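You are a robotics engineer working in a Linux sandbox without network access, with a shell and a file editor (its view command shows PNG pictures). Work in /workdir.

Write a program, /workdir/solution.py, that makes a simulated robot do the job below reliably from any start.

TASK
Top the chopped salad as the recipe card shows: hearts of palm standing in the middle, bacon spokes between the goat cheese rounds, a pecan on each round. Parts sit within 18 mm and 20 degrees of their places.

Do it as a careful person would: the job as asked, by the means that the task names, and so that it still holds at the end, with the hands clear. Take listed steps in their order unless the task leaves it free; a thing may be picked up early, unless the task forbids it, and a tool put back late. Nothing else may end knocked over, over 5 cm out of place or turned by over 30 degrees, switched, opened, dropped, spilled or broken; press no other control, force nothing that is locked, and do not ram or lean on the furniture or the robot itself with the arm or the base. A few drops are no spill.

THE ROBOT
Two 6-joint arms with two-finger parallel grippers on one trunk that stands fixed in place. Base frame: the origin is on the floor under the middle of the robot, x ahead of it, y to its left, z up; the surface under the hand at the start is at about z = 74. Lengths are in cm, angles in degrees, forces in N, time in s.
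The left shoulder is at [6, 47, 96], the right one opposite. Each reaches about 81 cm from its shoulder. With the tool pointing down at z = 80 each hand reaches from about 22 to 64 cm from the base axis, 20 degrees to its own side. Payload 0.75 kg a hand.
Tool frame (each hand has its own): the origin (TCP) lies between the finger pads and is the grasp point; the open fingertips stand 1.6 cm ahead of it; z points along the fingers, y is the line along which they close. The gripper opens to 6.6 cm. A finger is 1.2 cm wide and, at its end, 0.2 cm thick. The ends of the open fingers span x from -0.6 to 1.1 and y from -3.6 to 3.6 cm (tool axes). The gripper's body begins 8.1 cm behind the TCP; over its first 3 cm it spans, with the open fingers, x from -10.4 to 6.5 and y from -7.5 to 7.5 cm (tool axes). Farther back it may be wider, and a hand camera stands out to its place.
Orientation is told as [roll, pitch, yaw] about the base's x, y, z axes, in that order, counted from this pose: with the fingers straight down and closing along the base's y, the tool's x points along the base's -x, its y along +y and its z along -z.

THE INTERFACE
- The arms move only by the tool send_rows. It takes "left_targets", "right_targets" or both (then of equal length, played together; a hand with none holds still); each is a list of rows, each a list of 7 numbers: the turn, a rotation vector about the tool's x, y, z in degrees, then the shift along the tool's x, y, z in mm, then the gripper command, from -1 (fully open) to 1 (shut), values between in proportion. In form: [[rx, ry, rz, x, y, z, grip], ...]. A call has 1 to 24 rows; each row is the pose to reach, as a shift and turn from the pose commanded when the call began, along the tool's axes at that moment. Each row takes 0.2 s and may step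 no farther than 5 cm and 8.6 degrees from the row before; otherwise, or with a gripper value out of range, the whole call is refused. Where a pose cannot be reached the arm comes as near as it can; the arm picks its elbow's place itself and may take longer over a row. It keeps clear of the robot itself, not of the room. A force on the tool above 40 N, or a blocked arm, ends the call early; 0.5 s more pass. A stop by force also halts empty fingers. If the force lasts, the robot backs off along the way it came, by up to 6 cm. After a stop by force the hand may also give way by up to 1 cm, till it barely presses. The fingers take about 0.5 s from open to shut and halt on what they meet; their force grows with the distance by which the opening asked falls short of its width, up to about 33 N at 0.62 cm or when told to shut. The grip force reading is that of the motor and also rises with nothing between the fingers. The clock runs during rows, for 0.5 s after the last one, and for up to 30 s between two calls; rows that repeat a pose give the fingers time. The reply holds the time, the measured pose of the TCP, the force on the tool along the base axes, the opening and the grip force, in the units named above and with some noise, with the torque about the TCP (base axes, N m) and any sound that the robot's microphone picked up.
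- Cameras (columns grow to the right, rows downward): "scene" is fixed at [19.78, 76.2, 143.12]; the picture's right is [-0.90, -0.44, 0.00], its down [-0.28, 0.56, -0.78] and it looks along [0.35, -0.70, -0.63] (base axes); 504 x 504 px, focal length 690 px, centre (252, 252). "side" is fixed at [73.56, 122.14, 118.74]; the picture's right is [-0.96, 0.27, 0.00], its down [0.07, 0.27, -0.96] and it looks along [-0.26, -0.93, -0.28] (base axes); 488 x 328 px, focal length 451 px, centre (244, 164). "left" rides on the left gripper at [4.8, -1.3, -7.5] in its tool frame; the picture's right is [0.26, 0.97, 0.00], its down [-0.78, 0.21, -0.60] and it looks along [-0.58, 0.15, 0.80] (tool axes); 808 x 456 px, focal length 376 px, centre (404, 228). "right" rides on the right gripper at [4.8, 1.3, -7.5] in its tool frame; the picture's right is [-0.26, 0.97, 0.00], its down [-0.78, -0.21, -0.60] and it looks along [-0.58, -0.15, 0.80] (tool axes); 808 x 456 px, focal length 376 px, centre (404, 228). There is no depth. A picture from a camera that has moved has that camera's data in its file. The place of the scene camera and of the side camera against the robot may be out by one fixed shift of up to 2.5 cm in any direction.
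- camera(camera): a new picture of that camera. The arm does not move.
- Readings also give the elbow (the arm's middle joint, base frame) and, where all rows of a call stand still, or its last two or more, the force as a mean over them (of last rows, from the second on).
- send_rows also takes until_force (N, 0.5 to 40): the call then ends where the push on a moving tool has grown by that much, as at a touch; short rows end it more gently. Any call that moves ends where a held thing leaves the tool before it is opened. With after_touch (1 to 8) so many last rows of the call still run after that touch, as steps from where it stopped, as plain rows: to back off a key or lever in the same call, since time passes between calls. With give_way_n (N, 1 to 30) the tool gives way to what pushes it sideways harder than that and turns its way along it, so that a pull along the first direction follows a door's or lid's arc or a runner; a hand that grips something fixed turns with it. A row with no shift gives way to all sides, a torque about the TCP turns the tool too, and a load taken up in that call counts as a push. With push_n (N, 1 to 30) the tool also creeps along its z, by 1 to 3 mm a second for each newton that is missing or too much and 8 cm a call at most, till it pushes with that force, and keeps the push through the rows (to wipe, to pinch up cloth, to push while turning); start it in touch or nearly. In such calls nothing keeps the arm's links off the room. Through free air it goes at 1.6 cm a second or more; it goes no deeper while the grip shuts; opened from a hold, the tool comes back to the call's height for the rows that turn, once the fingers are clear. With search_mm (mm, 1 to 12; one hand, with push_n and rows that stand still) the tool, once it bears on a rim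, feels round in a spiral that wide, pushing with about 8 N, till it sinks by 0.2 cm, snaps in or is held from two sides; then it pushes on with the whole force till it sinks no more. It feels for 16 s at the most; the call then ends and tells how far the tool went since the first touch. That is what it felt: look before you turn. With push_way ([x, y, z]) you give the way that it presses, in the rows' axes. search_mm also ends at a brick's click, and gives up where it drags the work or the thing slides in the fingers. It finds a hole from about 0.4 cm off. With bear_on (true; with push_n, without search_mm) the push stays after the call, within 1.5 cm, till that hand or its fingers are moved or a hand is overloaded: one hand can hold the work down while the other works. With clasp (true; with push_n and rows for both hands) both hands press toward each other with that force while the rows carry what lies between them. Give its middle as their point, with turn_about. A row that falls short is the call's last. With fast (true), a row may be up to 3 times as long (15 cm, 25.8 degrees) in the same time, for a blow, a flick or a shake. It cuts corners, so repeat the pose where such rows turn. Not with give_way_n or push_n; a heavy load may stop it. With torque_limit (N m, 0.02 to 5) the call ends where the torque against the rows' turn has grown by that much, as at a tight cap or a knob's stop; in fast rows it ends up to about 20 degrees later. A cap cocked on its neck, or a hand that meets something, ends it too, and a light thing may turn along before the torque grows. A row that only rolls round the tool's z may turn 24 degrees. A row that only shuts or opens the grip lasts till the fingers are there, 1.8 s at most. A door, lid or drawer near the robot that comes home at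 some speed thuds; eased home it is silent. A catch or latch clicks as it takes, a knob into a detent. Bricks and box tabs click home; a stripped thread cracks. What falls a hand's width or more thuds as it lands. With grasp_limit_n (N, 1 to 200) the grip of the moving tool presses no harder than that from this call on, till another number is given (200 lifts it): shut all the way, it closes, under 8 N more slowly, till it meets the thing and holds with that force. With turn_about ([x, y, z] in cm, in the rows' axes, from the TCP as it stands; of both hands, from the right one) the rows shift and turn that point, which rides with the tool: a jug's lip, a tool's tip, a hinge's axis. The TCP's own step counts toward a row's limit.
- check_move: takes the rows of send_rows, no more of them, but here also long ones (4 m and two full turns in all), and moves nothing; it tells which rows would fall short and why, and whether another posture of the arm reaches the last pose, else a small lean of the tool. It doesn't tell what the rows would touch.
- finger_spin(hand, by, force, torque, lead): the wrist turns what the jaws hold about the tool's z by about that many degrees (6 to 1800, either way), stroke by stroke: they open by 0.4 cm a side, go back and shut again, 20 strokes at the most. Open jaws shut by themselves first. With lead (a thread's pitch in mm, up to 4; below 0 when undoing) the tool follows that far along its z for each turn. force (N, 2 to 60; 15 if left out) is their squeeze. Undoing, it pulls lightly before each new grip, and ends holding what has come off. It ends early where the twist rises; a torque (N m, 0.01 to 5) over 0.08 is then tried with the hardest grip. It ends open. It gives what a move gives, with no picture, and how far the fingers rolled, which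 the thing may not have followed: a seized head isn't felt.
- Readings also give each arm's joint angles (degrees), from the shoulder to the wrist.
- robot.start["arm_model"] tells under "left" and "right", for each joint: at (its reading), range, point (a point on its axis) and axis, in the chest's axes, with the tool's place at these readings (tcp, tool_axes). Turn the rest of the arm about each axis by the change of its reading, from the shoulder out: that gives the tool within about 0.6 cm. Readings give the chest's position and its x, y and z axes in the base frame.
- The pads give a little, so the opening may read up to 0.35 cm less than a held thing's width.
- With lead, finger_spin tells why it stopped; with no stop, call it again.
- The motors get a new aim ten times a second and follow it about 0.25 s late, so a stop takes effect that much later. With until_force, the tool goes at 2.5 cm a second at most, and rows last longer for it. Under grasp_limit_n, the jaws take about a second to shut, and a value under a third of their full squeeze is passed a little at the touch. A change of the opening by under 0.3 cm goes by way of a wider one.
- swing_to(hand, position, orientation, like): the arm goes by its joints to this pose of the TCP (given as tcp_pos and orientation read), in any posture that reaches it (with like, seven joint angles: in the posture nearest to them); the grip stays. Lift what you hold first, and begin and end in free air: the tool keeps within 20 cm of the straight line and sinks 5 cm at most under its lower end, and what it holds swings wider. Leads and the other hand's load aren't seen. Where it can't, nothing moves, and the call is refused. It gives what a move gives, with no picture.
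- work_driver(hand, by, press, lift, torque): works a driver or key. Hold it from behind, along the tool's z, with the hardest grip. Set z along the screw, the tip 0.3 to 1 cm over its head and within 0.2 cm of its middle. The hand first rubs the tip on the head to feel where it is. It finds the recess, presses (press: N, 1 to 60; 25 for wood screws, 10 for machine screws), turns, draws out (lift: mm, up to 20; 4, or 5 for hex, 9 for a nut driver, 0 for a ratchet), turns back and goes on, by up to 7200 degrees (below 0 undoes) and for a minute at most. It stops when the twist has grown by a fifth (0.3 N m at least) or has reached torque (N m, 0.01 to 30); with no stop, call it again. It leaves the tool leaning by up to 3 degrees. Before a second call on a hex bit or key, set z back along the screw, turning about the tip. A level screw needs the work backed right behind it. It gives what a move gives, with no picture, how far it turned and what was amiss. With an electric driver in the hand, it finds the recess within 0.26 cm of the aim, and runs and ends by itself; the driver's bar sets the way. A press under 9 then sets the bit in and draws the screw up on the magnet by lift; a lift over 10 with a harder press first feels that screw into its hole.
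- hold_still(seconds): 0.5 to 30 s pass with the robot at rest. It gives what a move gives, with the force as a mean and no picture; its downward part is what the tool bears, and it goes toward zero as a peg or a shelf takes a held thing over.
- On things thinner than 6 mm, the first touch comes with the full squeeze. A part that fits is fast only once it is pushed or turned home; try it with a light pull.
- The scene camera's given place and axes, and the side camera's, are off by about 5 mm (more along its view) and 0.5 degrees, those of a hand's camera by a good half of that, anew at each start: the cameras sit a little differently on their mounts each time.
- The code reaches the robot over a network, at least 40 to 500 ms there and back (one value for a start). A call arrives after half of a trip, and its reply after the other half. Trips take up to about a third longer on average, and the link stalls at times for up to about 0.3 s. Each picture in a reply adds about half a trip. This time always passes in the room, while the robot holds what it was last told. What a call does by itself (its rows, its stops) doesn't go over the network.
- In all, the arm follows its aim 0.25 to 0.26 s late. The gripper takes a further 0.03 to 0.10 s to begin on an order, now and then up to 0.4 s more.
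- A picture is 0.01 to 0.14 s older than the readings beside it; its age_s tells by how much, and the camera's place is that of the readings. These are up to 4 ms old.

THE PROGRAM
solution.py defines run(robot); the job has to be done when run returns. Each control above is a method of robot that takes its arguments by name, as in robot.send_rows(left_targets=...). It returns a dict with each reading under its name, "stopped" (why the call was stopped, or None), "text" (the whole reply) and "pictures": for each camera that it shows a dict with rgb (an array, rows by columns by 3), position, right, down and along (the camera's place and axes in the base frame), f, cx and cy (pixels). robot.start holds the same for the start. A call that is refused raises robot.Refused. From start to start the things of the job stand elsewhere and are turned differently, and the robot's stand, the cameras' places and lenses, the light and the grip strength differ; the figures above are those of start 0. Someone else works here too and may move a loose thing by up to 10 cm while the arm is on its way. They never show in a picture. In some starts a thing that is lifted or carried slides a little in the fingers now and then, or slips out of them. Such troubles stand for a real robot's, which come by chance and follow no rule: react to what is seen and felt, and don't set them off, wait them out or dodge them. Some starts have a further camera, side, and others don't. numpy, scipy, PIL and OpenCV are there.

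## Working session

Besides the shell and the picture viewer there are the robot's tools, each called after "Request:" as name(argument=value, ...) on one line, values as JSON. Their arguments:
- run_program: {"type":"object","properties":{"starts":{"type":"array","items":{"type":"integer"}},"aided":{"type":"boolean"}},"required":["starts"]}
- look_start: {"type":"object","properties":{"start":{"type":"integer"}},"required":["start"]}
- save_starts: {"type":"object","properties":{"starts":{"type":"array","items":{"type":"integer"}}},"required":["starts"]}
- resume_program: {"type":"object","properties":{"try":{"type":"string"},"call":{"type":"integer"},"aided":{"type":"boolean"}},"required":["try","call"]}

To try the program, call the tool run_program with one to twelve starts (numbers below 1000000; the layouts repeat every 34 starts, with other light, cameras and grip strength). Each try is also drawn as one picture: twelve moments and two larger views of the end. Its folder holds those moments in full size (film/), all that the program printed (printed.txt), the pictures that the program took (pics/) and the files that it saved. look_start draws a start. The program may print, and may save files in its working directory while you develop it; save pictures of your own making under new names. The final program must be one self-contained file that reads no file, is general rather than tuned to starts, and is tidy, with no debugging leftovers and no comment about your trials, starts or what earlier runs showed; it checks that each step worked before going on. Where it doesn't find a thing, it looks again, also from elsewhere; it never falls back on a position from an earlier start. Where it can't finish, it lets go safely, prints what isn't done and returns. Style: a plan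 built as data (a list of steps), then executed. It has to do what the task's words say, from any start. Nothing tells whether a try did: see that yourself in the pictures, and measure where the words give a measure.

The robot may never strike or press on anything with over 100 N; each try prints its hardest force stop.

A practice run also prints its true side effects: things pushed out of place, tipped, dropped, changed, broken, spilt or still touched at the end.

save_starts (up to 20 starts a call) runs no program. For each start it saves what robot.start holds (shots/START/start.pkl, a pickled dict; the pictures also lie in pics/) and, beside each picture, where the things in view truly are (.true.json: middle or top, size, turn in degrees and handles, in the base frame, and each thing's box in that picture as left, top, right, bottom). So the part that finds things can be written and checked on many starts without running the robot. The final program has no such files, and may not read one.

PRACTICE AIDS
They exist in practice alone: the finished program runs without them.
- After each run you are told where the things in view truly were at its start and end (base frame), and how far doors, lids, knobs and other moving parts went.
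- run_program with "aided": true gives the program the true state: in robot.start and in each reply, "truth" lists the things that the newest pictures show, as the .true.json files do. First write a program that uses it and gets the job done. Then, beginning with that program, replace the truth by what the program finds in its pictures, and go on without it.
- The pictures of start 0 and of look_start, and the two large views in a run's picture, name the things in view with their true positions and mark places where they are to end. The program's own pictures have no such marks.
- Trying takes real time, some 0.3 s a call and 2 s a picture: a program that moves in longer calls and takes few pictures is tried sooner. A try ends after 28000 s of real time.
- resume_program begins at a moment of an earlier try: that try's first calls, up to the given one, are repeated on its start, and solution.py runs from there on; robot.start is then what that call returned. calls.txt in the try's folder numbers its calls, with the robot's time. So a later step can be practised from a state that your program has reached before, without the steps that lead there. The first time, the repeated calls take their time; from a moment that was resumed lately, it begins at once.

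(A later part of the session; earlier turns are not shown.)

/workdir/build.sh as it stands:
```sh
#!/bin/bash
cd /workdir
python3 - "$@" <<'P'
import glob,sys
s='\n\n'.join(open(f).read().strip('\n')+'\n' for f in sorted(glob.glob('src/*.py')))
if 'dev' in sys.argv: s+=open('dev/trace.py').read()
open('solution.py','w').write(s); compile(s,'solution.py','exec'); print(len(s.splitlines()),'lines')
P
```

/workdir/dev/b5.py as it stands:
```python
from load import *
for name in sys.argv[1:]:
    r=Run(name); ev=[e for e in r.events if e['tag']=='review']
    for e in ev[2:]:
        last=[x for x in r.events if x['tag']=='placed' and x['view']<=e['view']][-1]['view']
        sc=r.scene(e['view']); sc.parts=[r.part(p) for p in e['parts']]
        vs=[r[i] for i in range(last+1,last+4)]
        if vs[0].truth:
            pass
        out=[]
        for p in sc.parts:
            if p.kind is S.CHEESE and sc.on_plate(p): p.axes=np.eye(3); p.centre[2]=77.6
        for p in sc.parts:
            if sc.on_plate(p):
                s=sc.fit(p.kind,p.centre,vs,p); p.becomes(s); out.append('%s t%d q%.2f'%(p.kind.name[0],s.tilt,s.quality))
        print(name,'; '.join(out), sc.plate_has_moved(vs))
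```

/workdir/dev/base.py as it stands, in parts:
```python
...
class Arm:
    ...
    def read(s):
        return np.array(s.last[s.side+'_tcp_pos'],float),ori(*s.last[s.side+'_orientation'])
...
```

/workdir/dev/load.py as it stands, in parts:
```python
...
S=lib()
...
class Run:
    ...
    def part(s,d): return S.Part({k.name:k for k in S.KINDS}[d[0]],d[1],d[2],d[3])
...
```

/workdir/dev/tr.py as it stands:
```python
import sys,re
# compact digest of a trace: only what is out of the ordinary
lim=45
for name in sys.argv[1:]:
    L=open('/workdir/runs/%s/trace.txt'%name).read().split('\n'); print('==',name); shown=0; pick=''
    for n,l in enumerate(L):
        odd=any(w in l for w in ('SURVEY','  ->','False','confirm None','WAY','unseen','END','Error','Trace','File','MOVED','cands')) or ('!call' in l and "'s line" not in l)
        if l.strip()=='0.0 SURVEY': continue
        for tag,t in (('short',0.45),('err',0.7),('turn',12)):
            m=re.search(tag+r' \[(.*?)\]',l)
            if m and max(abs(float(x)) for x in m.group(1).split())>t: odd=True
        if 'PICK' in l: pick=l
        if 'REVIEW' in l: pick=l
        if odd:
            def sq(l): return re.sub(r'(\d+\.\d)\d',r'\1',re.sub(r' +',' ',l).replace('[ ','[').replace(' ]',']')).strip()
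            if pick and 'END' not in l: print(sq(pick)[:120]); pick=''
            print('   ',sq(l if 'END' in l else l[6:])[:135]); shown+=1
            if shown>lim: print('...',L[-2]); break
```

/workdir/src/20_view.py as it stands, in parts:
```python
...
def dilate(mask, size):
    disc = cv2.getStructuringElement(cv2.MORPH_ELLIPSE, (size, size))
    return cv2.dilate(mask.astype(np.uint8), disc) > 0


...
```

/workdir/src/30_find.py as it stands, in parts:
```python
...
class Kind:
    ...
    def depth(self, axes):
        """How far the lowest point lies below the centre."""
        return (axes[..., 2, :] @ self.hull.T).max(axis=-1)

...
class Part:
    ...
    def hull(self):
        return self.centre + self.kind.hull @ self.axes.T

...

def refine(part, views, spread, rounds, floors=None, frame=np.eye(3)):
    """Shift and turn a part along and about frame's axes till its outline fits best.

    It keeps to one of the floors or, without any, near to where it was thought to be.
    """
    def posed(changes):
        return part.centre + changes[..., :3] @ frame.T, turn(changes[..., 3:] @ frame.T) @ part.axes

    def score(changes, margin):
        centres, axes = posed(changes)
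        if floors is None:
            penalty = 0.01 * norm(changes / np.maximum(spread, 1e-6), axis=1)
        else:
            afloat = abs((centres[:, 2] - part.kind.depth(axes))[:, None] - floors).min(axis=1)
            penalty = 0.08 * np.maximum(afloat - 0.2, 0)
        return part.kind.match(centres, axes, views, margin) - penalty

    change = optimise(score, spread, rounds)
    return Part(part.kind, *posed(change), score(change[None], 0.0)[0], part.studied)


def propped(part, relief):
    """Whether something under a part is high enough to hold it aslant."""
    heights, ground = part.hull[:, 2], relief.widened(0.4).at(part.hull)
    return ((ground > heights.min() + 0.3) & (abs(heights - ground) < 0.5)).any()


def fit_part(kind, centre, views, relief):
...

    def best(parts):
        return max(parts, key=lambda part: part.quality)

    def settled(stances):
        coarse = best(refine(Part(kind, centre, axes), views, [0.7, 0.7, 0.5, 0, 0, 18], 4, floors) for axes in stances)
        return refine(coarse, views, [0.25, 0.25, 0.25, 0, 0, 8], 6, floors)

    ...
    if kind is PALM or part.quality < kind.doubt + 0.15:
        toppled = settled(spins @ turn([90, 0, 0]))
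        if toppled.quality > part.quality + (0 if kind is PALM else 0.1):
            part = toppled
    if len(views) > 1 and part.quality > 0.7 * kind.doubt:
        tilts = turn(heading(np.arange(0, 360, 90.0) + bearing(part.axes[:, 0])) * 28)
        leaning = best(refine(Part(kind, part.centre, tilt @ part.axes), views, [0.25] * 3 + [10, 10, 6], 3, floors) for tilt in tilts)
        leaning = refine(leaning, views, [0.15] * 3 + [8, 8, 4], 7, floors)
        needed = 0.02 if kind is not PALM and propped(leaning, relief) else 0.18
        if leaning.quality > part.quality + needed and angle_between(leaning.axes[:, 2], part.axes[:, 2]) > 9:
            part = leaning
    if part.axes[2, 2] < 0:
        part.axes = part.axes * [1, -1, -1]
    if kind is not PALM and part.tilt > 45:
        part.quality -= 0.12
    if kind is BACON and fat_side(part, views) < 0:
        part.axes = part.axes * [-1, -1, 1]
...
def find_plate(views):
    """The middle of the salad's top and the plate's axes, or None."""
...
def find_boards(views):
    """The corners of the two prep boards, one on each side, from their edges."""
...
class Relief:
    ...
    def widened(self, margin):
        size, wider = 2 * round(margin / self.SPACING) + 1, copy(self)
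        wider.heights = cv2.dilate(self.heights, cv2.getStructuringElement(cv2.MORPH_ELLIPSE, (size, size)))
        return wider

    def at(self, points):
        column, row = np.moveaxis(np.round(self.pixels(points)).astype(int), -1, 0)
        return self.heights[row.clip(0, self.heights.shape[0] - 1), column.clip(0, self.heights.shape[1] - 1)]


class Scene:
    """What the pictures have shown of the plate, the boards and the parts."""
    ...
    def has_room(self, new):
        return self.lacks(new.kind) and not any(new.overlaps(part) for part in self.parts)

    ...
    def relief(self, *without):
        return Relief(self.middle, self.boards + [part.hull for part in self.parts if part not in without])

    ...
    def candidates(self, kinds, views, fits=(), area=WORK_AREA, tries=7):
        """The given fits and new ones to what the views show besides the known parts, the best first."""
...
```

View /tmp/a.png

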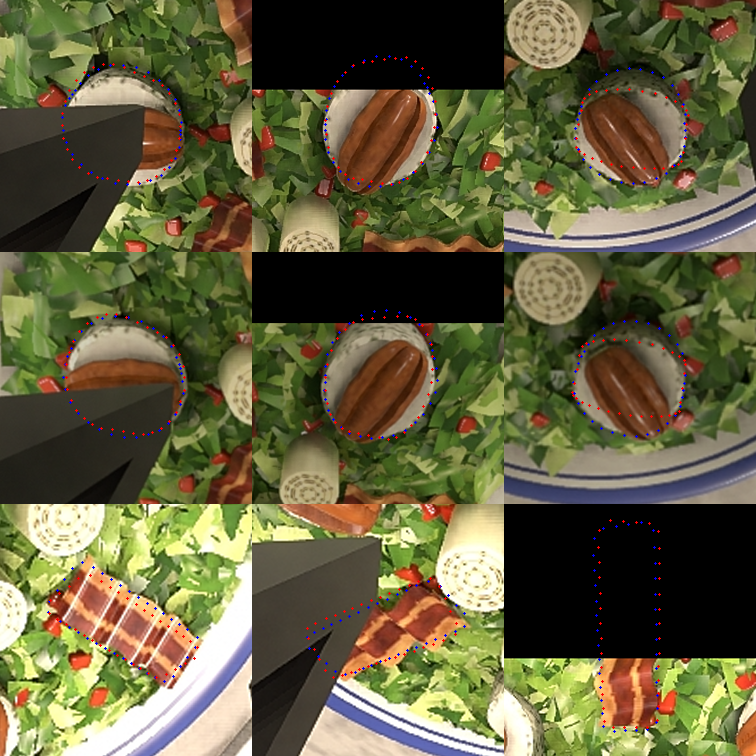

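```bash
cd /workdir; python3 - <<'E'
def sub(path, old, new, n=1):
    s=open(path).read(); assert s.count(old)==n, (path, old[:60], s.count(old)); open(path,'w').write(s.replace(old,new))
F='src/30_find.py'
sub(F,'''def refine(part, views, spread, rounds, floors=None, frame=np.eye(3)):
    """Shift and turn a part along and about frame's axes till its outline fits best.

    It keeps to one of the floors or, without any, near to where it was thought to be.
''','''def refine(part, views, spread, rounds, ground=None, frame=np.eye(3)):
    """Shift and turn a part along and about frame's axes till its outline fits best.

    It keeps to the ground, given as a low and a high relief, or else near to where it was thought to be.
''')
sub(F,'''        if floors is None:
''','''        if ground is None:
''')
sub(F,'''            afloat = abs((centres[:, 2] - part.kind.depth(axes))[:, None] - floors).min(axis=1)
            penalty = 0.08 * np.maximum(afloat - 0.2, 0)
''','''            hulls = centres[:, None] + part.kind.hull @ axes.swapaxes(1, 2)
            over_low, over_high = ((hulls[..., 2] - relief.at(hulls)).min(axis=1) for relief in ground)
            penalty = 0.1 * np.clip(np.maximum(-over_low, over_high) - 0.25, 0, 1.5)
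''')
s=open(F).read(); i=s.index('def propped('); j=s.index('    def best(parts):')
s=s[:i]+'''def propped(part, ground):
    """Whether something under a part is high enough to hold it aslant."""
    heights, (low, high) = part.hull[:, 2], (relief.at(part.hull) for relief in ground)
    return ((high > low[np.argmin(heights)] + 0.3) & (abs(heights - high) < 0.5)).any()


def fit_part(kind, centre, views, relief):
    """The pose near centre that the views confirm best: level if possible, else leaning or on its side."""
    ground = relief.widened(-0.4), relief.widened(0.4)

'''+s[j:]
s=s.replace(', floors)',', ground)').replace('propped(leaning, relief) else 0.18','propped(leaning, ground) else 0.15')
s=s.replace('''        size, wider = 2 * round(margin / self.SPACING) + 1, copy(self)
        wider.heights = cv2.dilate(self.heights, cv2.getStructuringElement(cv2.MORPH_ELLIPSE, (size, size)))
''','''        size, wider = 2 * round(abs(margin) / self.SPACING) + 1, copy(self)
        disc = cv2.getStructuringElement(cv2.MORPH_ELLIPSE, (size, size))
        wider.heights = (cv2.dilate if margin > 0 else cv2.erode)(self.heights, disc)
''')
open(F,'w').write(s)
E
grep -n floors src/*; cd dev; (OMP_NUM_THREADS=1 python3 b5.py 013_start0 013_start3 013_start7 > /tmp/a.txt 2>&1 & OMP_NUM_THREADS=1 python3 b5.py 013_start8 > /tmp/b.txt 2>&1; wait); cat /tmp/a.txt /tmp/b.txt | sed 's/ t0//g; s/q0//g'
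cat > b7.py <<'E'
# first survey, offline: all parts against the truth
from load import *
for name in sys.argv[1:]:
    r=Run(name); vs=r.survey; t0=time.time()
    sc=S.Scene(*S.find_plate(vs)); sc.boards=S.find_boards(vs); T={}
    for v in vs:
        for t in v.truth or []: T[tuple(t['centre'])]=t
    out=[]
    for g in ((S.PALM,S.CHEESE),(S.BACON,S.PECAN)):
        for p in sc.candidates(g,vs):
            if sc.has_room(p) and p.clear: sc.parts.append(p)
            elif p.merit<-0.1: continue
            TT=[t for t in T.values() if t['name'][0]=={'p':'c'}.get(p.kind.name[0],p.kind.name[0]) and t['size'][0]<7]
            t=min(TT,key=lambda t:S.norm(t['centre']-p.centre)) if TT else dict(centre=p.centre,tilt=-1)
            d=S.norm(t['centre']-p.centre)
            out.append(('' if p in sc.parts else '(x)')+'%s%.2f'%(p.kind.name[0],p.quality)+(' t%d/%d'%(p.tilt,t['tilt']) if p.tilt>1 or t['tilt']>0 else '')+(' d%.1f'%d if d>1.2 else ''))
    print(name,len(sc.parts),'; '.join(out),'%.0fs'%(time.time()-t0),flush=True)
E
(OMP_NUM_THREADS=1 python3 b7.py 013_start0 013_start3 013_start7 010_start19 > /tmp/a.txt 2>&1 & OMP_NUM_THREADS=1 python3 b7.py 013_start8 013_start5 013_start12 > /tmp/b.txt 2>&1; wait); cat /tmp/a.txt /tmp/b.txt
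```

```text
013_start0 g .82; g .79; g .74; h .64; h .66; h .67; b .94; b .96; b .95 False
013_start0 g .72; g .74; g .69; h .64; h .65; h .69; b .96; b .96; p q1.00; p q1.00; b .95; p .99 False
013_start3 g .86; h .64; h .64; h .63; b .93; b .92; b .91; g .72; g .79 False
013_start3 g .72; g .84; g .72; h .63; h .62; h .62; b .94; b .90; b .93; p q1.00; p q1.00; p .99 False
013_start7 g .80; g .74; g .81; h .65; h .63; b .95; h .63; b .94; b .94 False
013_start7 g .85; g .66; h .59; h .63; b .90; p .84; p .97; h .65; b .90; b .90; p q1.00; g .25 False
013_start7 g .71; g .83; h .60; h .64; h .60; g t89 .39; b .91; b .91; b .90; p .97; p q1.00; p .78 False
013_start8 g .77; g .75; h .62; h .64; h .62; b .88; b .75; b .92; g .83 False
013_start8 g .74; h .59; h .59; h .63; b .95; b .94; p .98; b .90; g .75; p .92; p .99; g .52 False
013_start8 g .68; g .72; g .74; h .67; h .61; h .65; b .71; b .88; p .98; b .93; p q1.00; p .95 False
013_start8 g .62; g .72; g .72; h .68; h .61; h .65; b .87; p .98; b .93; p q1.00; p .94; b .71 False
013_start8 g .74; g .72; h .64; h .66; g .61; h .61; b .72; b .93; b .86; p q1.00; p .98; p .95 False
013_start8 g .66; h .62; g .72; g .73; h .67; h .65; b .71; b .93; b .86; p .98; p q1.00; p .95 False
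013_start0 12 g0.84; g0.82; g0.81; h0.78; h0.74; h0.71; (x)h0.44 t89/0 d22.8; (x)g0.38 t13/0 d40.3; b0.96; b0.95; b0.92; p0.99; p0.98; p0.94; (x)p0.66 t77/0 d33.9 15s
013_start3 12 g0.86; g0.85; g0.55 t22/21; h0.61; h0.58 t89/90; h0.58; b0.98; b0.96; b0.93; p1.00; p0.98; p0.97 16s
013_start7 11 g0.87; g0.85; g0.80; h0.64; h0.61; (x)h0.51; (x)h0.38 t89/0 d10.0; b0.99; b0.96; b0.91; p0.99; p0.99; p0.86 t49/50 18s
010_start19 11 g0.86; g0.75; h0.65; h0.61; h0.58; (x)g0.47 t21/21; (x)g0.45 t89/0 d18.0; (x)h0.41 t89/0 d13.5; b0.98; b0.96; b0.88 t29/32; p1.00; p1.00; p0.98 20s
013_start8 12 g0.87; g0.85; g0.76; h0.68 t89/90; h0.58; h0.56; (x)h0.41 d13.4; b0.96; b0.96; b0.92; p1.00; p0.99; p0.95 t38/40 14s
013_start5 12 g0.84; g0.83; g0.81; h0.69; h0.69; h0.67; b0.98; b0.94; b0.90; p0.99 t40/40; p0.99; p0.99 14s
013_start12 10 g0.86; g0.86; g0.60; h0.59 t89/90; (x)h0.52; (x)h0.45; (x)h0.40 t89/0 d25.7; b0.96; b0.95; b0.91 t9/0; p0.98; p0.97; p0.92 19s
```

```bash
cd /workdir; ./build.sh dev; python3 -m pyflakes solution.py 2>/dev/null | head
```

```text
1446 lines
```

Request:
run_program(starts=[12,8,5,1,56,65], aided=true)

```text
start 12: the program ran to its end; ended at 921 s after 449 calls; force stops 0; side effects: none; picture: runs/014_start12/film.png
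truly, at the start (base frame, cm): salad plate middle [56.4, 4.8, 75.4], turned -91.0 degrees; heart of palm piece middle [66.8, 38.6, 75.3], turned -157.0 degrees; heart of palm piece middle [36.5, 40.3, 75.3], turned 71.0 degrees; heart of palm piece middle [38.9, 38.1, 75.2], turned -90.0 degrees; bacon strip middle [37.9, -23.3, 74.5], turned -93.0 degrees; bacon strip middle [72.8, -27.0, 74.5], turned 148.0 degrees; goat cheese round middle [56.1, 42.9, 75.8], turned -86.0 degrees; goat cheese round middle [54.8, 32.1, 75.8], turned -3.0 degrees; goat cheese round middle [56.9, 23.5, 75.8], turned -108.0 degrees; candied pecan middle [45.9, -15.2, 75.5], turned 8.0 degrees; candied pecan middle [46.0, -22.4, 75.5], turned -4.0 degrees; candied pecan middle [46.1, -29.6, 75.5], turned 4.0 degrees; white prep board middle [50.7, -22.3, 74.5], turned -89.0 degrees; maple prep board middle [50.8, 32.0, 74.5], turned -88.0 degrees
truly, at the end (base frame, cm): salad plate middle [56.4, 4.8, 75.4], turned -90.0 degrees; heart of palm piece middle [58.7, 4.9, 78.1], turned -168.0 degrees; heart of palm piece middle [55.2, 3.2, 78.1], turned -69.0 degrees; heart of palm piece middle [55.2, 6.6, 78.1], turned -131.0 degrees; bacon strip middle [60.0, -1.1, 77.3], turned -61.0 degrees; bacon strip middle [49.8, 4.9, 77.3], turned -177.0 degrees; bacon strip middle [60.1, 10.5, 77.3], turned 57.0 degrees; goat cheese round middle [53.2, 10.6, 77.6], turned 148.0 degrees; goat cheese round middle [53.3, -1.0, 77.6], turned 8.0 degrees; goat cheese round middle [63.6, 4.5, 77.6], turned -35.0 degrees; candied pecan middle [63.5, 5.3, 78.9], turned 179.0 degrees; candied pecan middle [52.8, -1.4, 78.9], turned 56.0 degrees; candied pecan middle [52.9, 10.8, 78.9], turned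 120.0 degrees; maple prep board middle [50.8, 32.0, 74.5], turned -88.0 degrees; white prep board middle [51.4, -22.2, 74.5], turned -90.0 degrees
The salad is topped.

start 8: the program ran to its end; ended at 884 s after 400 calls; force stops 0; side effects: none; picture: runs/014_start8/film.png
truly, at the start (base frame, cm): salad plate middle [54.1, 1.0, 75.4], turned -2.0 degrees; heart of palm piece middle [70.8, 21.8, 75.3], turned 49.0 degrees; heart of palm piece middle [75.3, 25.5, 75.3], turned 86.0 degrees; heart of palm piece middle [62.1, 28.2, 75.2], turned -72.0 degrees; bacon strip middle [28.1, -17.9, 74.5], turned -158.0 degrees; bacon strip middle [40.2, -48.7, 74.5], turned -124.0 degrees; bacon strip middle [67.7, -18.6, 74.5], turned -57.0 degrees; goat cheese round middle [49.3, 41.2, 75.8], turned -166.0 degrees; goat cheese round middle [52.2, 32.5, 75.8], turned 15.0 degrees; goat cheese round middle [54.6, 25.7, 75.8], turned 23.0 degrees; candied pecan middle [46.7, -16.6, 75.3], turned -113.0 degrees; candied pecan middle [46.5, -26.2, 75.5], turned -108.0 degrees; candied pecan middle [46.3, -35.7, 75.5], turned 3.0 degrees; white prep board middle [51.0, -28.5, 74.5], turned -90.0 degrees; maple prep board middle [48.4, 31.1, 74.5], turned -70.0 degrees
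truly, at the end (base frame, cm): salad plate middle [54.1, 1.0, 75.4], turned -2.0 degrees; heart of palm piece middle [51.8, 0.0, 78.1], turned 41.0 degrees; heart of palm piece middle [54.2, 2.9, 78.1], turned 45.0 degrees; heart of palm piece middle [55.8, 0.2, 78.1], turned 104.0 degrees; bacon strip middle [54.0, -5.7, 77.3], turned -92.0 degrees; bacon strip middle [60.4, 4.0, 77.3], turned 31.0 degrees; bacon strip middle [48.5, 4.4, 77.3], turned 151.0 degrees; goat cheese round middle [47.9, -1.9, 77.6], turned -83.0 degrees; goat cheese round middle [53.5, 7.3, 77.6], turned 54.0 degrees; goat cheese round middle [59.3, -2.5, 77.6], turned 96.0 degrees; candied pecan middle [47.2, -2.5, 78.9], turned -154.0 degrees; candied pecan middle [59.7, -2.5, 78.9], turned 150.0 degrees; candied pecan middle [53.4, 7.6, 78.9], turned -97.0 degrees; maple prep board middle [48.4, 31.1, 74.5], turned -70.0 degrees; white prep board middle [50.6, -28.5, 74.5], turned -90.0 degrees
The salad is topped.

start 5: the program ran to its end; ended at 974 s after 519 calls; force stops 0; side effects: none; picture: runs/014_start5/film.png
truly, at the start (base frame, cm): salad plate middle [58.3, -4.3, 75.4], turned -92.0 degrees; heart of palm piece middle [57.6, 36.6, 75.3], turned -80.0 degrees; heart of palm piece middle [34.9, 21.9, 76.3], turned -144.0 degrees; heart of palm piece middle [63.9, 32.7, 75.3], turned -59.0 degrees; bacon strip middle [36.9, 1.2, 74.5], turned -13.0 degrees; bacon strip middle [55.3, -52.3, 74.5], turned 32.0 degrees; bacon strip middle [63.9, -23.3, 74.5], turned 67.0 degrees; goat cheese round middle [49.0, 32.0, 75.8], turned -2.0 degrees; goat cheese round middle [47.8, 24.8, 75.8], turned -14.0 degrees; goat cheese round middle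 [46.7, 17.7, 75.8], turned -6.0 degrees; candied pecan middle [42.1, -22.8, 75.4], turned 96.0 degrees; candied pecan middle [43.7, -32.6, 75.5], turned 103.0 degrees; candied pecan middle [41.9, -41.8, 75.5], turned 1.0 degrees; white prep board middle [46.8, -34.8, 74.5], turned -92.0 degrees; maple prep board middle [43.9, 25.5, 74.5], turned -99.0 degrees
truly, at the end (base frame, cm): salad plate middle [58.3, -4.3, 75.4], turned -92.0 degrees; heart of palm piece middle [57.0, -6.5, 78.1], turned -104.0 degrees; heart of palm piece middle [60.8, -4.4, 78.1], turned -126.0 degrees; heart of palm piece middle [57.2, -2.7, 78.1], turned -123.0 degrees; bacon strip middle [51.3, -4.3, 77.3], turned 179.0 degrees; bacon strip middle [61.5, -10.3, 77.3], turned -63.0 degrees; bacon strip middle [62.0, 1.7, 77.3], turned 61.0 degrees; goat cheese round middle [54.6, -10.3, 77.6], turned 4.0 degrees; goat cheese round middle [64.6, -4.7, 77.6], turned -93.0 degrees; goat cheese round middle [54.0, 1.2, 77.6], turned 93.0 degrees; candied pecan middle [54.7, -10.4, 78.9], turned 57.0 degrees; candied pecan middle [65.0, -4.7, 78.9], turned 1.0 degrees; candied pecan middle [54.4, 2.0, 78.9], turned 118.0 degrees; white prep board middle [48.2, -33.9, 74.5], turned -92.0 degrees; maple prep board middle [43.8, 25.5, 74.5], turned -99.0 degrees
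The salad is topped.

start 1: the program ran to its end; ended at 1133 s after 509 calls; force stops 0; side effects: none; picture: runs/014_start1/film.png
truly, at the start (base frame, cm): salad plate middle [56.4, -1.0, 75.4], turned -88.0 degrees; heart of palm piece middle [62.5, 29.3, 75.3], turned -24.0 degrees; heart of palm piece middle [65.4, 17.3, 75.3], turned 130.0 degrees; heart of palm piece middle [46.9, 36.1, 76.3], turned 75.0 degrees; bacon strip middle [56.4, -31.1, 75.5], turned 83.0 degrees; bacon strip middle [31.9, -6.5, 74.5], turned -105.0 degrees; bacon strip middle [59.3, -50.6, 74.5], turned -175.0 degrees; goat cheese round middle [54.5, 44.7, 75.5], turned -9.0 degrees; goat cheese round middle [53.3, 36.4, 75.8], turned -85.0 degrees; goat cheese round middle [53.9, 25.0, 75.8], turned 6.0 degrees; candied pecan middle [47.0, -19.0, 75.5], turned 71.0 degrees; candied pecan middle [45.4, -28.7, 75.5], turned 173.0 degrees; candied pecan middle [45.6, -36.0, 75.5], turned 93.0 degrees; white prep board middle [52.0, -28.9, 74.5], turned -91.0 degrees
truly, at the end (base frame, cm): salad plate middle [56.4, -1.0, 75.4], turned -88.0 degrees; heart of palm piece middle [55.4, 0.8, 78.1], turned -66.0 degrees; heart of palm piece middle [58.5, -1.2, 78.1], turned 97.0 degrees; heart of palm piece middle [55.0, -3.4, 78.1], turned 107.0 degrees; bacon strip middle [59.8, 4.6, 77.3], turned 63.0 degrees; bacon strip middle [59.9, -6.7, 77.3], turned -54.0 degrees; bacon strip middle [49.4, -1.2, 77.3], turned -180.0 degrees; goat cheese round middle [53.1, 4.6, 77.6], turned -137.0 degrees; goat cheese round middle [53.1, -6.7, 77.6], turned -23.0 degrees; goat cheese round middle [62.6, -1.1, 77.6], turned 53.0 degrees; candied pecan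 middle [52.8, 4.7, 78.9], turned 121.0 degrees; candied pecan middle [52.9, -6.6, 78.9], turned -121.0 degrees; candied pecan middle [62.7, -0.7, 78.9], turned 6.0 degrees; maple prep board middle [49.6, 32.0, 74.5], turned -87.0 degrees; white prep board middle [52.5, -28.5, 74.5], turned -92.0 degrees
The salad is topped.

start 56: the program ran to its end; ended at 1083 s after 507 calls; force stops 0; side effects: none; picture: runs/014_start56/film.png
truly, at the start (base frame, cm): salad plate middle [61.7, -9.5, 75.4], turned -91.0 degrees; heart of palm piece middle [44.2, 4.1, 75.3], turned 155.0 degrees; heart of palm piece middle [31.2, 19.7, 75.3], turned -164.0 degrees; heart of palm piece middle [42.0, 23.1, 75.3], turned -7.0 degrees; bacon strip middle [73.4, -44.3, 74.5], turned 119.0 degrees; bacon strip middle [59.0, -36.5, 75.5], turned -147.0 degrees; bacon strip middle [39.1, -47.5, 74.5], turned -106.0 degrees; goat cheese round middle [69.7, 23.7, 74.8], turned -57.0 degrees; goat cheese round middle [59.7, 20.6, 75.8], turned -33.0 degrees; goat cheese round middle [60.0, 11.3, 75.8], turned 3.0 degrees; candied pecan middle [51.3, -30.2, 75.5], turned -84.0 degrees; candied pecan middle [52.4, -41.1, 75.5], turned -2.0 degrees; candied pecan middle [52.5, -50.3, 75.5], turned -111.0 degrees; white prep board middle [57.1, -40.8, 74.5], turned -87.0 degrees; maple prep board middle [56.0, 18.5, 74.5], turned -90.0 degrees
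truly, at the end (base frame, cm): salad plate middle [61.7, -9.6, 75.4], turned -91.0 degrees; heart of palm piece middle [63.8, -9.6, 78.1], turned 173.0 degrees; heart of palm piece middle [60.9, -7.8, 78.1], turned 122.0 degrees; heart of palm piece middle [60.7, -11.7, 78.1], turned -53.0 degrees; bacon strip middle [55.1, -9.7, 77.3], turned 177.0 degrees; bacon strip middle [65.3, -3.7, 77.3], turned 54.0 degrees; bacon strip middle [65.1, -15.8, 77.3], turned -64.0 degrees; goat cheese round middle [57.9, -15.3, 77.6], turned -43.0 degrees; goat cheese round middle [67.9, -10.4, 77.6], turned -103.0 degrees; goat cheese round middle [58.7, -3.6, 77.6], turned -42.0 degrees; candied pecan middle [68.2, -10.3, 78.9], turned 4.0 degrees; candied pecan middle [57.9, -3.1, 78.9], turned 127.0 degrees; candied pecan middle [58.0, -15.7, 78.9], turned -123.0 degrees; white prep board middle [60.5, -41.4, 74.5], turned -86.0 degrees; maple prep board middle [56.0, 18.5, 74.5], turned -90.0 degrees
The salad is topped.

start 65: the program ran to its end; ended at 1103 s after 470 calls; force stops 0; side effects: none; picture: runs/014_start65/film.png
truly, at the start (base frame, cm): salad plate middle [53.7, 4.6, 75.4], turned -93.0 degrees; heart of palm piece middle [36.3, 15.1, 75.3], turned 124.0 degrees; heart of palm piece middle [64.2, 34.3, 75.2], turned -96.0 degrees; heart of palm piece middle [28.7, 32.4, 75.3], turned 130.0 degrees; bacon strip middle [61.4, -28.9, 75.5], turned 71.0 degrees; bacon strip middle [62.5, -39.5, 75.1], turned 61.0 degrees; bacon strip middle [68.7, -16.4, 74.5], turned 139.0 degrees; goat cheese round middle [57.4, 45.0, 75.8], turned 4.0 degrees; goat cheese round middle [57.0, 37.8, 75.8], turned -8.0 degrees; goat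 cheese round middle [56.7, 30.6, 75.8], turned 0.0 degrees; candied pecan middle [48.6, -20.3, 75.5], turned 11.0 degrees; candied pecan middle [49.1, -27.4, 75.5], turned -1.0 degrees; candied pecan middle [49.8, -32.8, 75.5], turned 57.0 degrees; white prep board middle [53.8, -27.1, 74.5], turned -86.0 degrees; maple prep board middle [53.0, 38.0, 74.5], turned -93.0 degrees
truly, at the end (base frame, cm): salad plate middle [53.7, 4.6, 75.4], turned -93.0 degrees; heart of palm piece middle [55.8, 4.5, 78.1], turned 94.0 degrees; heart of palm piece middle [52.8, 6.9, 78.1], turned 11.0 degrees; heart of palm piece middle [52.4, 2.7, 78.1], turned 37.0 degrees; bacon strip middle [56.8, -1.2, 77.3], turned -64.0 degrees; bacon strip middle [57.3, 10.1, 77.3], turned 57.0 degrees; bacon strip middle [46.7, 5.1, 77.3], turned 180.0 degrees; goat cheese round middle [50.5, 10.7, 77.6], turned 60.0 degrees; goat cheese round middle [49.9, -1.6, 77.6], turned -115.0 degrees; goat cheese round middle [60.1, 4.9, 77.6], turned -32.0 degrees; candied pecan middle [49.9, -1.6, 78.9], turned 55.0 degrees; candied pecan middle [50.4, 10.6, 78.9], turned -61.0 degrees; candied pecan middle [60.0, 5.0, 78.9], turned -7.0 degrees; maple prep board middle [53.0, 38.0, 74.5], turned -93.0 degrees; white prep board middle [53.3, -26.6, 74.5], turned -89.0 degrees
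The salad is topped.
```

```bash
cd /workdir; python3 dev/tr.py 014_start{12,8,5,1,56,65}
```

```text
== 014_start12
274.1 PICK call 130 right cost 5.7 b[31.4 -26.4 74.4] t0 y-122 q0.9 => b[33. -9. 74.5] t0 y-90 q0.0
    picked False w 3.9
    cands b[30.9 -18.7 74.4] t0 y-125 q0.9 ; b[30.7 -25.7 74.4] t0 y-6 q0.0
    -> b[30.9 -18.7 74.4] t0 y-125 q0.9 TRUE[30.4 -18.8 74.5] t0 y-125
592.2 PICK call 280 left cost 1.5 g[55.3 31.9 75.7] t0 y-27 q0.8 => g[53.6 -1.1 77.6] t0 y-120 q0.0
    -> g[56.7 42.6 75.7] t0 y-39 q0.6 TRUE[56.1 42.9 75.8] t0 y-86
816.5 PICK call 396 right cost 3.0 p[46.7 -29.5 75.3] t0 y2 q0.9 => p[33. 0. 74.4] t0 y0 q0.0
    !call 406 stopped in row 5 (right hand): the held thing left the tool; the commanded pose is now the measured one [3.3, 4.7, 0.6] w 0.0
    -> p[30.5 0.4 74.3] t0 y-10 q1.0 TRUE[29.8 0.4 74.5] t0 y-9
    920.5 END cpu 122 pictures 95 calls 449
== 014_start8
203.1 PICK call 86 left cost 5.7 h[74.7 25.3 75.2] t0 y-32 q0.5 => h[53.5 3. 78.1] t0 y88 q0.0
    confirm None TRUE[54.2 2.9 78.1] t0 y45
    placed False h[53.5 3. 78.1] t0 y88 q0.0 err [0. 0. 0.] TRUE[54.2 2.9 78.1] t0 y45
    -> h[53.6 2.7 78.0] t0 y-16 q0.5 TRUE[54.2 2.9 78.1] t0 y45
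282.1 PICK call 124 right cost 5.8 b[39.6 -48.9 74.4] t0 y-121 q0.9 => b[59.4 4.0 77.3] t0 y28 q0.0
    WAY OUT
    placed True b[37.4 -26.1 74.5] t0 y-30 q0.9 err [-21.9 -30.1 -2.7] TRUE[38. -26.1 74.5] t0 y-30
580.9 PICK call 257 left cost 0.4 g[51.6 32.3 75.8] t0 y-31 q0.8 => g[53.7 7.6 77.6] t0 y88 q0.0
    ease [53.8 7.3 77.2] lean15 slack 2.8 short [0.5 0.4 0.0] calls 7 aim-pose [0.3 -0.1 0.0] F [-6.6, 5.1, 0.6]
762.2 PICK call 346 left cost 0.7 p[33.2 -9.0 74.4] t0 y90 q0.9 => p[53.4 7.4 78.8] t0 y88 q0.0
    -> p[45.7 -16.5 75.0] t33 y49 q0.9 TRUE[46.3 -16.4 75.2] t36 y-129
819.7 PICK call 372 right cost 0.8 p[45.7 -16.5 75.0] t33 y49 q0.9 => p[47.5 -2.1 78.8] t0 y-152 q0.0
    placed True p[46.5 -2.6 78.8] t0 y-154 q0.8 err [-0.9 -0.4 -0.0] TRUE[47.2 -2.5 78.9] t0 y-154
    884.0 END cpu 88 pictures 83 calls 400
== 014_start5
    -> h[35.3 21.3 76.3] t0 y-32 q0.7 TRUE[34.9 21.9 76.3] t0 y-144
237.2 PICK call 122 left cost 3.4 h[58.2 35.8 75.3] t0 y-30 q0.7 => h[33. 9. 75.3] t0 y0 q0.0
    picked False w 4.2
    cands h[57.8 27.0 75.3] t0 y-24 q0.6 ; h[54.5 35.8 76.1] t0 y0 q0.1
    -> h[57.8 27.0 75.3] t0 y-24 q0.6 TRUE[57.3 27.7 75.3] t0 y-77
295.5 PICK call 156 right cost 0.8 h[33.0 9.0 75.3] t0 y2 q0.7 => h[57.2 -6.8 78.1] t0 y-122 q0.0
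    confirm None TRUE[32.7 9.5 75.3] t0 y-83
    picked False w 6.5
    -> h[33.0 9.0 75.3] t0 y-22 q0.7 TRUE[32.7 9.5 75.3] t0 y-83
554.6 PICK call 287 right cost 3.2 g[32.8 9.0 74.7] t0 y-3 q0.4 => g[65.1 -5.3 77.6] t0 y-1 q0.0
    !call 289 None [-1.4, -3.7, 2.2] w 6.6 ["right hand out of reach, approached as far as the arm can: row 17 (row 17: the arm would meet 
    !call 291 None [-0.2, 0.0, -3.1] w 6.6 ["right hand out of reach, approached as far as the arm can: row 1 (row 1: the arm would meet th
764.5 PICK call 410 right cost 1.9 p[41.5 -42.4 75.3] t0 y0 q0.9 => p[55.1 0.9 78.8] t0 y117 q0.0
    !call 419 stopped in row 14 (right hand): the held thing left the tool; the commanded pose is now the measured one [-0.5, -0.6, 0.5] w 
    cands p[48.1 -28.6 75.2] t0 y166 q1.0 ; p[42.2 -22.4 74.5] t0 y22 q0.6
    -> p[48.1 -28.6 75.2] t0 y166 q1.0 TRUE[48.3 -28. 75.5] t0 y167
795.3 PICK call 426 right cost 2.0 p[48.1 -28.6 75.2] t0 y166 q1.0 => p[55.1 0.9 78.8] t0 y117 q0.0
    placed True p[54.1 1.2 78.8] t0 y112 q0.9 err [-0.9 0.3 0.0] TRUE[53.8 2.1 78.9] t0 y108
    -> p[43.2 -22.0 74.9] t33 y139 q1.0 TRUE[43.3 -21.5 75.1] t33 y140
875.0 REVIEW
    -> p[54.1 1.5 78.6] t0 y107 q0.9 TRUE[53.8 2.1 78.9] t0 y108
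905.4 PICK call 483 left cost 0.8 p[54.1 1.5 78.6] t0 y107 q0.9 => p[55.0 0.8 78.8] t0 y117 q0.0
    ease [54.2 1.2 78.2] lean29 slack 2.3 short [-0.1 0.2 -0.6] calls 7 aim-pose [0.6 -0.1 0.7] F [-5.7, 3.4, 1.6]
    973.7 END cpu 102 pictures 107 calls 519
== 014_start1
188.8 PICK call 80 left cost 3.4 h[47.7 35.7 76.3] t0 y-16 q0.7 => h[33. 9. 75.3] t0 y0 q0.0
    picked False w 4.1
    cands h[48.6 27.6 76.2] t0 y-41 q0.8 ; h[44.0 35.8 76.2] t89 y66 q0.0
    -> h[48.6 27.6 76.2] t0 y-41 q0.8 TRUE[47.9 28.1 76.3] t0 y75
309.3 PICK call 138 right cost 8.0 b[56.3 -31.9 75.4] t0 y82 q0.9 => b[60.2 4. 77.3] t0 y59 q0.0
    WAY OUT
    placed True b[32.7 1.5 74.5] t0 y91 q0.9 err [-27.4 -2.4 -2.7] TRUE[32.2 1.9 74.5] t0 y91
361.0 PICK call 161 left cost 6.8 b[32.7 1.5 74.5] t0 y91 q0.9 => b[60.2 4. 77.3] t0 y59 q0.0
    ease [32.7 1.5 73.9] lean7 slack 8.9 short [-0.0 -0.1 -0.5] calls 3 aim-pose [0.0 -0.1 -0.9] F [-3.9, 6.0, 13.0]
    picked False w 3.9
    -> b[32.9 1.6 74.7] t0 y90 q0.9 TRUE[32.4 1.9 74.5] t0 y90
581.3 PICK call 257 right cost 4.0 g[33.1 9.1 74.7] t0 y-2 q0.5 => g[63.6 -1.8 77.6] t0 y0 q0.0
    WAY OUT
    placed True g[32.0 -0.4 74.6] t0 y4 q0.4 err [-31.5 1.3 -2.9] TRUE[31.5 0.1 74.8] t0 y-6
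631.0 PICK call 279 right cost 4.7 g[32.0 -0.4 74.6] t0 y4 q0.4 => g[63.6 -1.8 77.6] t0 y0 q0.0
    WAY OUT
    placed True g[32.7 9.0 74.7] t0 y3 q0.5 err [-30.8 10.8 -2.8] TRUE[32. 9.5 74.8] t0 y-41
673.6 PICK call 300 right cost 4.9 g[32.7 9.0 74.7] t0 y3 q0.5 => g[63.6 -1.8 77.6] t0 y0 q0.0
    WAY OUT
    placed True g[31.9 -0.3 74.7] t0 y5 q0.4 err [-31.6 1.4 -2.8] TRUE[31.5 0. 74.8] t0 y-105
719.2 PICK call 320 right cost 5.1 g[31.9 -0.3 74.7] t0 y5 q0.4 => g[63.6 -1.8 77.6] t0 y0 q0.0
    WAY OUT
    placed False g[33. 0. 74.8] t0 y0 q0.0 err [-30.6 1.8 -2.8] TRUE[31.2 -0.2 74.8] t0 y178
    -> g[31.7 -0.5 74.6] t0 y-10 q0.5 TRUE[31.2 -0.2 74.8] t0 y178
780.0 PICK call 346 right cost 5.1 g[31.7 -0.5 74.6] t0 y-10 q0.5 => g[63.6 -1.8 77.6] t0 y0 q0.0
    -> g[55.4 44.2 75.3] t26 y-26 q0.6 TRUE[54.5 44.7 75.5] t23 y-9
    1132.7 END cpu 108 pictures 106 calls 509
== 014_start56
320.5 PICK call 146 right cost 4.3 b[38.5 -47.6 74.4] t0 y-104 q0.9 => b[64.5 -3.8 77.3] t0 y58 q0.0
    picked False w 3.9
    -> b[38.3 -47.6 74.3] t0 y-104 q0.9 TRUE[39. -47.5 74.5] t0 y-106
363.6 PICK call 162 right cost 5.9 b[38.3 -47.6 74.3] t0 y-104 q0.9 => b[64.5 -3.8 77.3] t0 y58 q0.0
    picked False w 4.2
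    -> b[38.3 -47.6 74.3] t0 y-105 q0.9 TRUE[39. -47.5 74.5] t0 y-106
533.3 PICK call 235 right cost 4.7 b[72.7 -44.2 74.5] t0 y119 q0.8 => b[54.4 -9.4 77.3] t0 y178 q0.0
    picked False w 4.7
    -> b[72.5 -43.9 74.4] t0 y139 q0.9 TRUE[73.1 -44. 74.5] t0 y139
751.8 PICK call 341 left cost 4.0 g[68.9 23.8 74.6] t0 y-25 q0.5 => g[33. 0. 74.8] t0 y0 q0.0
    !call 355 None [-0.1, -0.8, 2.1] w 3.6 ["left hand out of reach, approached as far as the arm can: row 4 (row 4: the arm would meet the
    !call 356 None [-0.2, -1.0, 1.7] w 3.6 ["left hand out of reach, approached as far as the arm can: row 1 (row 1: the arm would meet the
    !call 357 None [-0.2, -0.5, 1.7] w 3.6 ["left hand out of reach, approached as far as the arm can: row 1 (row 1: the arm would meet the
    ease [33.2 -0.0 74.9] lean29 slack 8.6 short [-0.1 0.1 -3.4] calls 3 aim-pose [0. 0. 0.] F [-0.2, -0.5, 1.7]
    placed False g[33. 0. 74.8] t0 y0 q0.0 err [0. 0. 0.] TRUE[34.7 -0.7 74.8] t0 y-49
    cands g[34.0 -0.6 74.5] t0 y-27 q0.5 ; g[48.1 3.6 76.0] t89 y92 q0.3
    -> g[34.0 -0.6 74.5] t0 y-27 q0.5 TRUE[34.7 -0.7 74.8] t0 y-49
852.3 REVIEW
    -> p[51. -30.1 75.3] t0 y96 q1.0 TRUE[51.6 -30.1 75.5] t0 y-84
930.6 PICK call 430 right cost 2.0 p[51.8 -41.1 75.4] t0 y-1 q0.9 => p[57.9 -3.6 78.8] t0 y118 q0.0
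    -> p[52.7 -40.6 75.3] t0 y18 q0.9 TRUE[53.4 -40.7 75.5] t0 y20
959.6 PICK call 445 right cost 2.2 p[52.7 -40.6 75.3] t0 y18 q0.9 => p[57.9 -3.6 78.8] t0 y118 q0.0
    placed False p[57.9 -3.6 78.8] t0 y118 q0.0 err [0. 0. 0.] TRUE[57.9 -3.1 78.9] t0 y127
    -> p[57.3 -3.0 78.7] t0 y-52 q0.9 TRUE[57.9 -3.1 78.9] t0 y127
1010.0 PICK call 473 right cost 0.5 p[51.8 -50.3 75.4] t0 y69 q0.9 => p[57.4 -15.3 78.8] t0 y-121 q0.0
    confirm None TRUE[54.7 -50.7 75.5] t0 y-112
    picked False w 6.6
    -> p[54.0 -50.7 75.3] t0 y64 q1.0 TRUE[54.7 -50.7 75.5] t0 y-112
    1083.0 END cpu 112 pictures 115 calls 507
== 014_start65
    cands b[62.2 -39.4 75.1] t30 y59 q0.7 ; b[49.3 10.5 77.0] t0 y97 q0.2
358.9 REVIEW
    -> b[61.2 -28.9 75.3] t0 y71 q0.9 TRUE[61.4 -28.9 75.5] t0 y71
456.2 PICK call 185 left cost 1.6 b[33.0 -0.0 74.5] t0 y-89 q0.9 => b[56.5 -1.1 77.3] t0 y-63 q0.0
    -> b[62.2 -39.5 74.8] t27 y59 q0.8 TRUE[62.5 -39.5 75.] t34 y59
882.5 PICK call 370 left cost 1.8 p[33.0 -0.1 74.4] t0 y0 q1.0 => p[60.1 4.4 78.8] t0 y-3 q0.0
    !call 375 None [0.1, 3.7, 4.0] w 4.3 ["left hand out of reach, approached as far as the arm can: row 1 (row 1: the arm would meet the r
    !call 376 None [0.6, 0.5, 4.2] w 3.8 ["left hand out of reach, approached as far as the arm can: row 1 (row 1: the arm would meet the r
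    !call 377 None [-0.2, 2.6, 4.5] w 3.8 ["left hand out of reach, approached as far as the arm can: row 1 (row 1: the arm would meet the 
    ease [33.4 -0.1 74.1] lean37 slack 8.2 short [2.5 -0.2 -6.7] calls 3 aim-pose [0. 0. 0.] F [-0.2, 2.6, 4.5]
    picked False w 3.8
    -> p[33.0 -0.0 74.4] t0 y0 q1.0 TRUE[33.3 -0.2 74.5] t0 y0
919.6 PICK call 385 left cost 1.9 p[33.0 -0.0 74.4] t0 y0 q1.0 => p[60.1 4.4 78.8] t0 y-3 q0.0
    placed True p[59.7 5.1 78.8] t0 y-3 q0.9 err [-0.4 0.7 0.] TRUE[60. 5. 78.9] t0 y-7
    1102.7 END cpu 135 pictures 113 calls 470
```

```bash
cd /workdir/dev; cat > calls.py <<'E'
import pickle,sys,numpy as np
np.set_printoptions(precision=2,suppress=True,linewidth=200)
d=pickle.load(open('/workdir/runs/%s/log.pkl'%sys.argv[1],'rb')); side={'l':'left','r':'right'}[sys.argv[2]]
for rng in sys.argv[3:]:
    a,b=map(int,rng.split('-')); print('--')
    for n,r in d['calls']:
        if a<=n<=b: print(n,*r[side+'_tcp_pos'],'F',*r[side+'_contact_force'],'w',r[side+'_width'],'g',r[side+'_finger_force'],'STOP' if r['stopped'] else '')
E
python3 calls.py 014_start1 l 165-170; python3 calls.py 014_start56 r 150-157 166-173 239-247; grep -A6 -E "PICK call (146|162|235|411|430|445|473|48)" ../runs/014_start56/trace.txt | grep -E "PICK|ease|confirm|hold" | sed 's/  */ /g' | cut -c1-150
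```

```text
--
166 32.8 3.15 77.46 F -1.1 0.8 1.2 w 4.79 g 0.1 
167 32.76 3.17 76.15 F 1.0 -0.8 2.6 w 3.9 g 0.0 
168 32.73 3.21 75.8 F -3.9 6.0 13.0 w 3.88 g 0.1 
169 32.78 3.17 75.8 F -2.5 4.2 10.9 w 2.79 g 3.5 
170 32.83 3.15 75.8 F -1.1 3.1 4.6 w 3.88 g 0.0 
--
151 40.06 -45.35 77.08 F 1.9 0.5 1.1 w 4.81 g 0.1 
152 39.6 -46.34 75.9 F 1.0 0.7 1.6 w 3.87 g 0.0 
153 39.47 -46.59 75.57 F 3.8 4.3 8.2 w 3.92 g 0.3 
154 39.36 -46.54 75.55 F 1.5 0.9 2.5 w 2.76 g 3.0 
155 39.48 -46.62 75.57 F 3.3 2.3 6.2 w 3.87 g 0.1 
156 39.2 -47.11 80.77 F 4.0 1.5 -3.3 w 3.94 g 0.1 
157 42.04 -41.59 88.89 F 2.8 0.8 -1.6 w 6.6 g 0.0 
--
166 39.57 -44.86 77.1 F 0.8 1.3 0.5 w 4.49 g 0.2 
167 39.35 -46.27 75.87 F 1.8 1.4 0.8 w 4.28 g 0.0 
168 39.33 -46.61 75.59 F 1.4 1.9 4.8 w 4.29 g 0.1 
169 39.33 -46.58 75.57 F 1.9 5.2 10.0 w 4.27 g 1.0 
170 39.16 -46.61 75.57 F 0.3 4.7 10.5 w 3.34 g 4.6 
171 39.26 -46.59 75.57 F 2.9 2.1 3.8 w 4.18 g 0.1 
172 38.94 -47.03 81.05 F 3.2 1.4 -4.1 w 4.23 g 0.1 
173 41.65 -41.63 88.69 F -0.2 -0.1 -3.3 w 6.61 g 0.0 
--
239 71.43 -42.12 77.17 F -8.0 -2.3 2.5 w 4.69 g 0.0 
240 72.63 -42.75 76.37 F -8.5 -1.1 2.2 w 4.69 g 0.1 
241 72.99 -42.84 76.09 F -9.8 -1.1 5.7 w 4.72 g 0.1 
242 73.07 -42.83 76.09 F -3.5 1.1 4.3 w 4.74 g 0.5 
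243 73.1 -42.78 76.04 F 0.3 3.7 9.1 w 4.74 g 1.0 
244 73.06 -43.02 76.04 F -4.9 2.5 10.4 w 3.45 g 1.4 
245 73.14 -43.43 76.08 F 0.4 0.8 3.6 w 4.7 g 0.0 
246 72.72 -44.09 79.89 F 6.4 0.8 -3.6 w 4.7 g 0.0 
247 67.57 -38.11 87.2 F 7.2 1.2 -1.3 w 6.62 g 0.0 
 320.5 PICK call 146 right cost 4.3 b[ 38.52 -47.63 74.48] t0 y-104 q0.94 => b[64.55 -3.86 77.3 ] t0 y58 q0.00
 339.5 confirm b[ 38.5 -47.63 74.5 ] t0 y-106 q0.91 TRUE[ 39.1 -47.5 74.5] t0 y-106
 344.9 ease [ 38.39 -48. 74.2 ] lean45 slack 15.3 short [-0.07 -0.28 -0.18] calls 3 aim-pose [-0.31 -0.52 -0.68] F [3.8, 4.3, 8.2]
 363.6 PICK call 162 right cost 5.9 b[ 38.37 -47.62 74.36] t0 y-104 q0.93 => b[64.55 -3.86 77.3 ] t0 y58 q0.00
 377.8 confirm b[ 38.42 -47.68 74.49] t0 y-105 q0.89 TRUE[ 39. -47.5 74.5] t0 y-106
 384.9 ease [ 38.39 -48.07 74.19] lean45 slack 16.9 short [-0.15 -0.18 -0.2 ] calls 4 aim-pose [-0.41 -0.51 -0.84] F [1.9, 5.2, 10.0]
 533.3 PICK call 235 right cost 4.7 b[ 72.73 -44.23 74.53] t0 y119 q0.89 => b[54.4 -9.48 77.3 ] t0 y178 q0.00
 547.4 confirm b[ 72.82 -44.13 74.54] t0 y120 q0.98 TRUE[ 73.4 -44.3 74.5] t0 y119
 555.1 ease [ 73.13 -44.37 74.24] lean45 slack 0.9 short [-0.15 -0.42 -0.15] calls 5 aim-pose [ 0.07 -1.26 0.01] F [0.3, 3.7, 9.1]
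 930.6 PICK call 430 right cost 2.0 p[ 51.85 -41.1 75.42] t0 y-1 q0.98 => p[57.95 -3.68 78.85] t0 y118 q0.00
 935.2 confirm p[ 52.85 -41.59 75.46] t0 y-7 q0.92 TRUE[ 53.4 -41.6 75.5] t0 y-3
 941.9 ease [ 52.89 -41.32 75.11] lean30 slack 12.3 short [-0.2 0.16 -0.29] calls 4 aim-pose [-1.18 -0.36 -2.26] F [-0.3, -3.0, 13.2]
 959.6 PICK call 445 right cost 2.2 p[ 52.79 -40.69 75.33] t0 y18 q0.98 => p[57.95 -3.68 78.85] t0 y118 q0.00
 963.6 confirm p[ 52.7 -40.71 75.35] t0 y17 q0.99 TRUE[ 53.4 -40.7 75.5] t0 y20
 968.9 ease [ 52.78 -40.97 75.1 ] lean29 slack 11.5 short [-0.08 -0.24 -0.34] calls 3 aim-pose [-0.85 -1.13 -2. ] F [-2.1, 2.0, 8.7]
 978.7 hold w 3.44 shift [ 0.21 -0. 0.1 ] turn [-0. -0. 0.08]
 988.3 ease [57.99 -3.67 78.88] lean30 slack 2.1 short [-0.13 -0.1 -0.11] calls 6 aim-pose [-0.39 -0.23 -0.5 ] F [6.4, 5.9, 8.3]
 995.3 confirm p[57.3 -3.19 78.85] t0 y132 q0.96 TRUE[57.9 -3.1 78.9] t0 y127
1010.0 PICK call 473 right cost 0.5 p[ 51.87 -50.31 75.43] t0 y69 q0.99 => p[ 57.48 -15.32 78.85] t0 y-121 q0.00
1015.3 confirm None TRUE[ 54.7 -50.7 75.5] t0 y-112
1028.1 PICK call 481 right cost 0.6 p[ 54.08 -50.74 75.35] t0 y64 q1.00 => p[ 57.48 -15.32 78.85] t0 y-121 q0.00
1032.4 confirm p[ 54.07 -50.72 75.33] t0 y63 q0.98 TRUE[ 54.7 -50.7 75.5] t0 y-112
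1037.8 ease [ 54.13 -50.59 74.95] lean14 slack 12.4 short [ 0.16 0.1 -0.21] calls 3 aim-pose [-0.33 -0.81 -1.32] F [-6.9, 0.5, 8.9]
1044.9 hold w 2.0 shift [-0.58 0.01 0.57] turn [-0. 0. -4.65]
1050.4 ease [ 57.17 -15.79 79.17] lean14 slack 4.2 short [-0.1 -0.03 -0.05] calls 3 aim-pose [-0.79 -0.59 -2.51] F [0.9, 1.3, 2.0]
1058.4 confirm p[ 57.5 -15.69 78.83] t0 y-124 q0.99 TRUE[ 58. -15.7 78.9] t0 y-123
```

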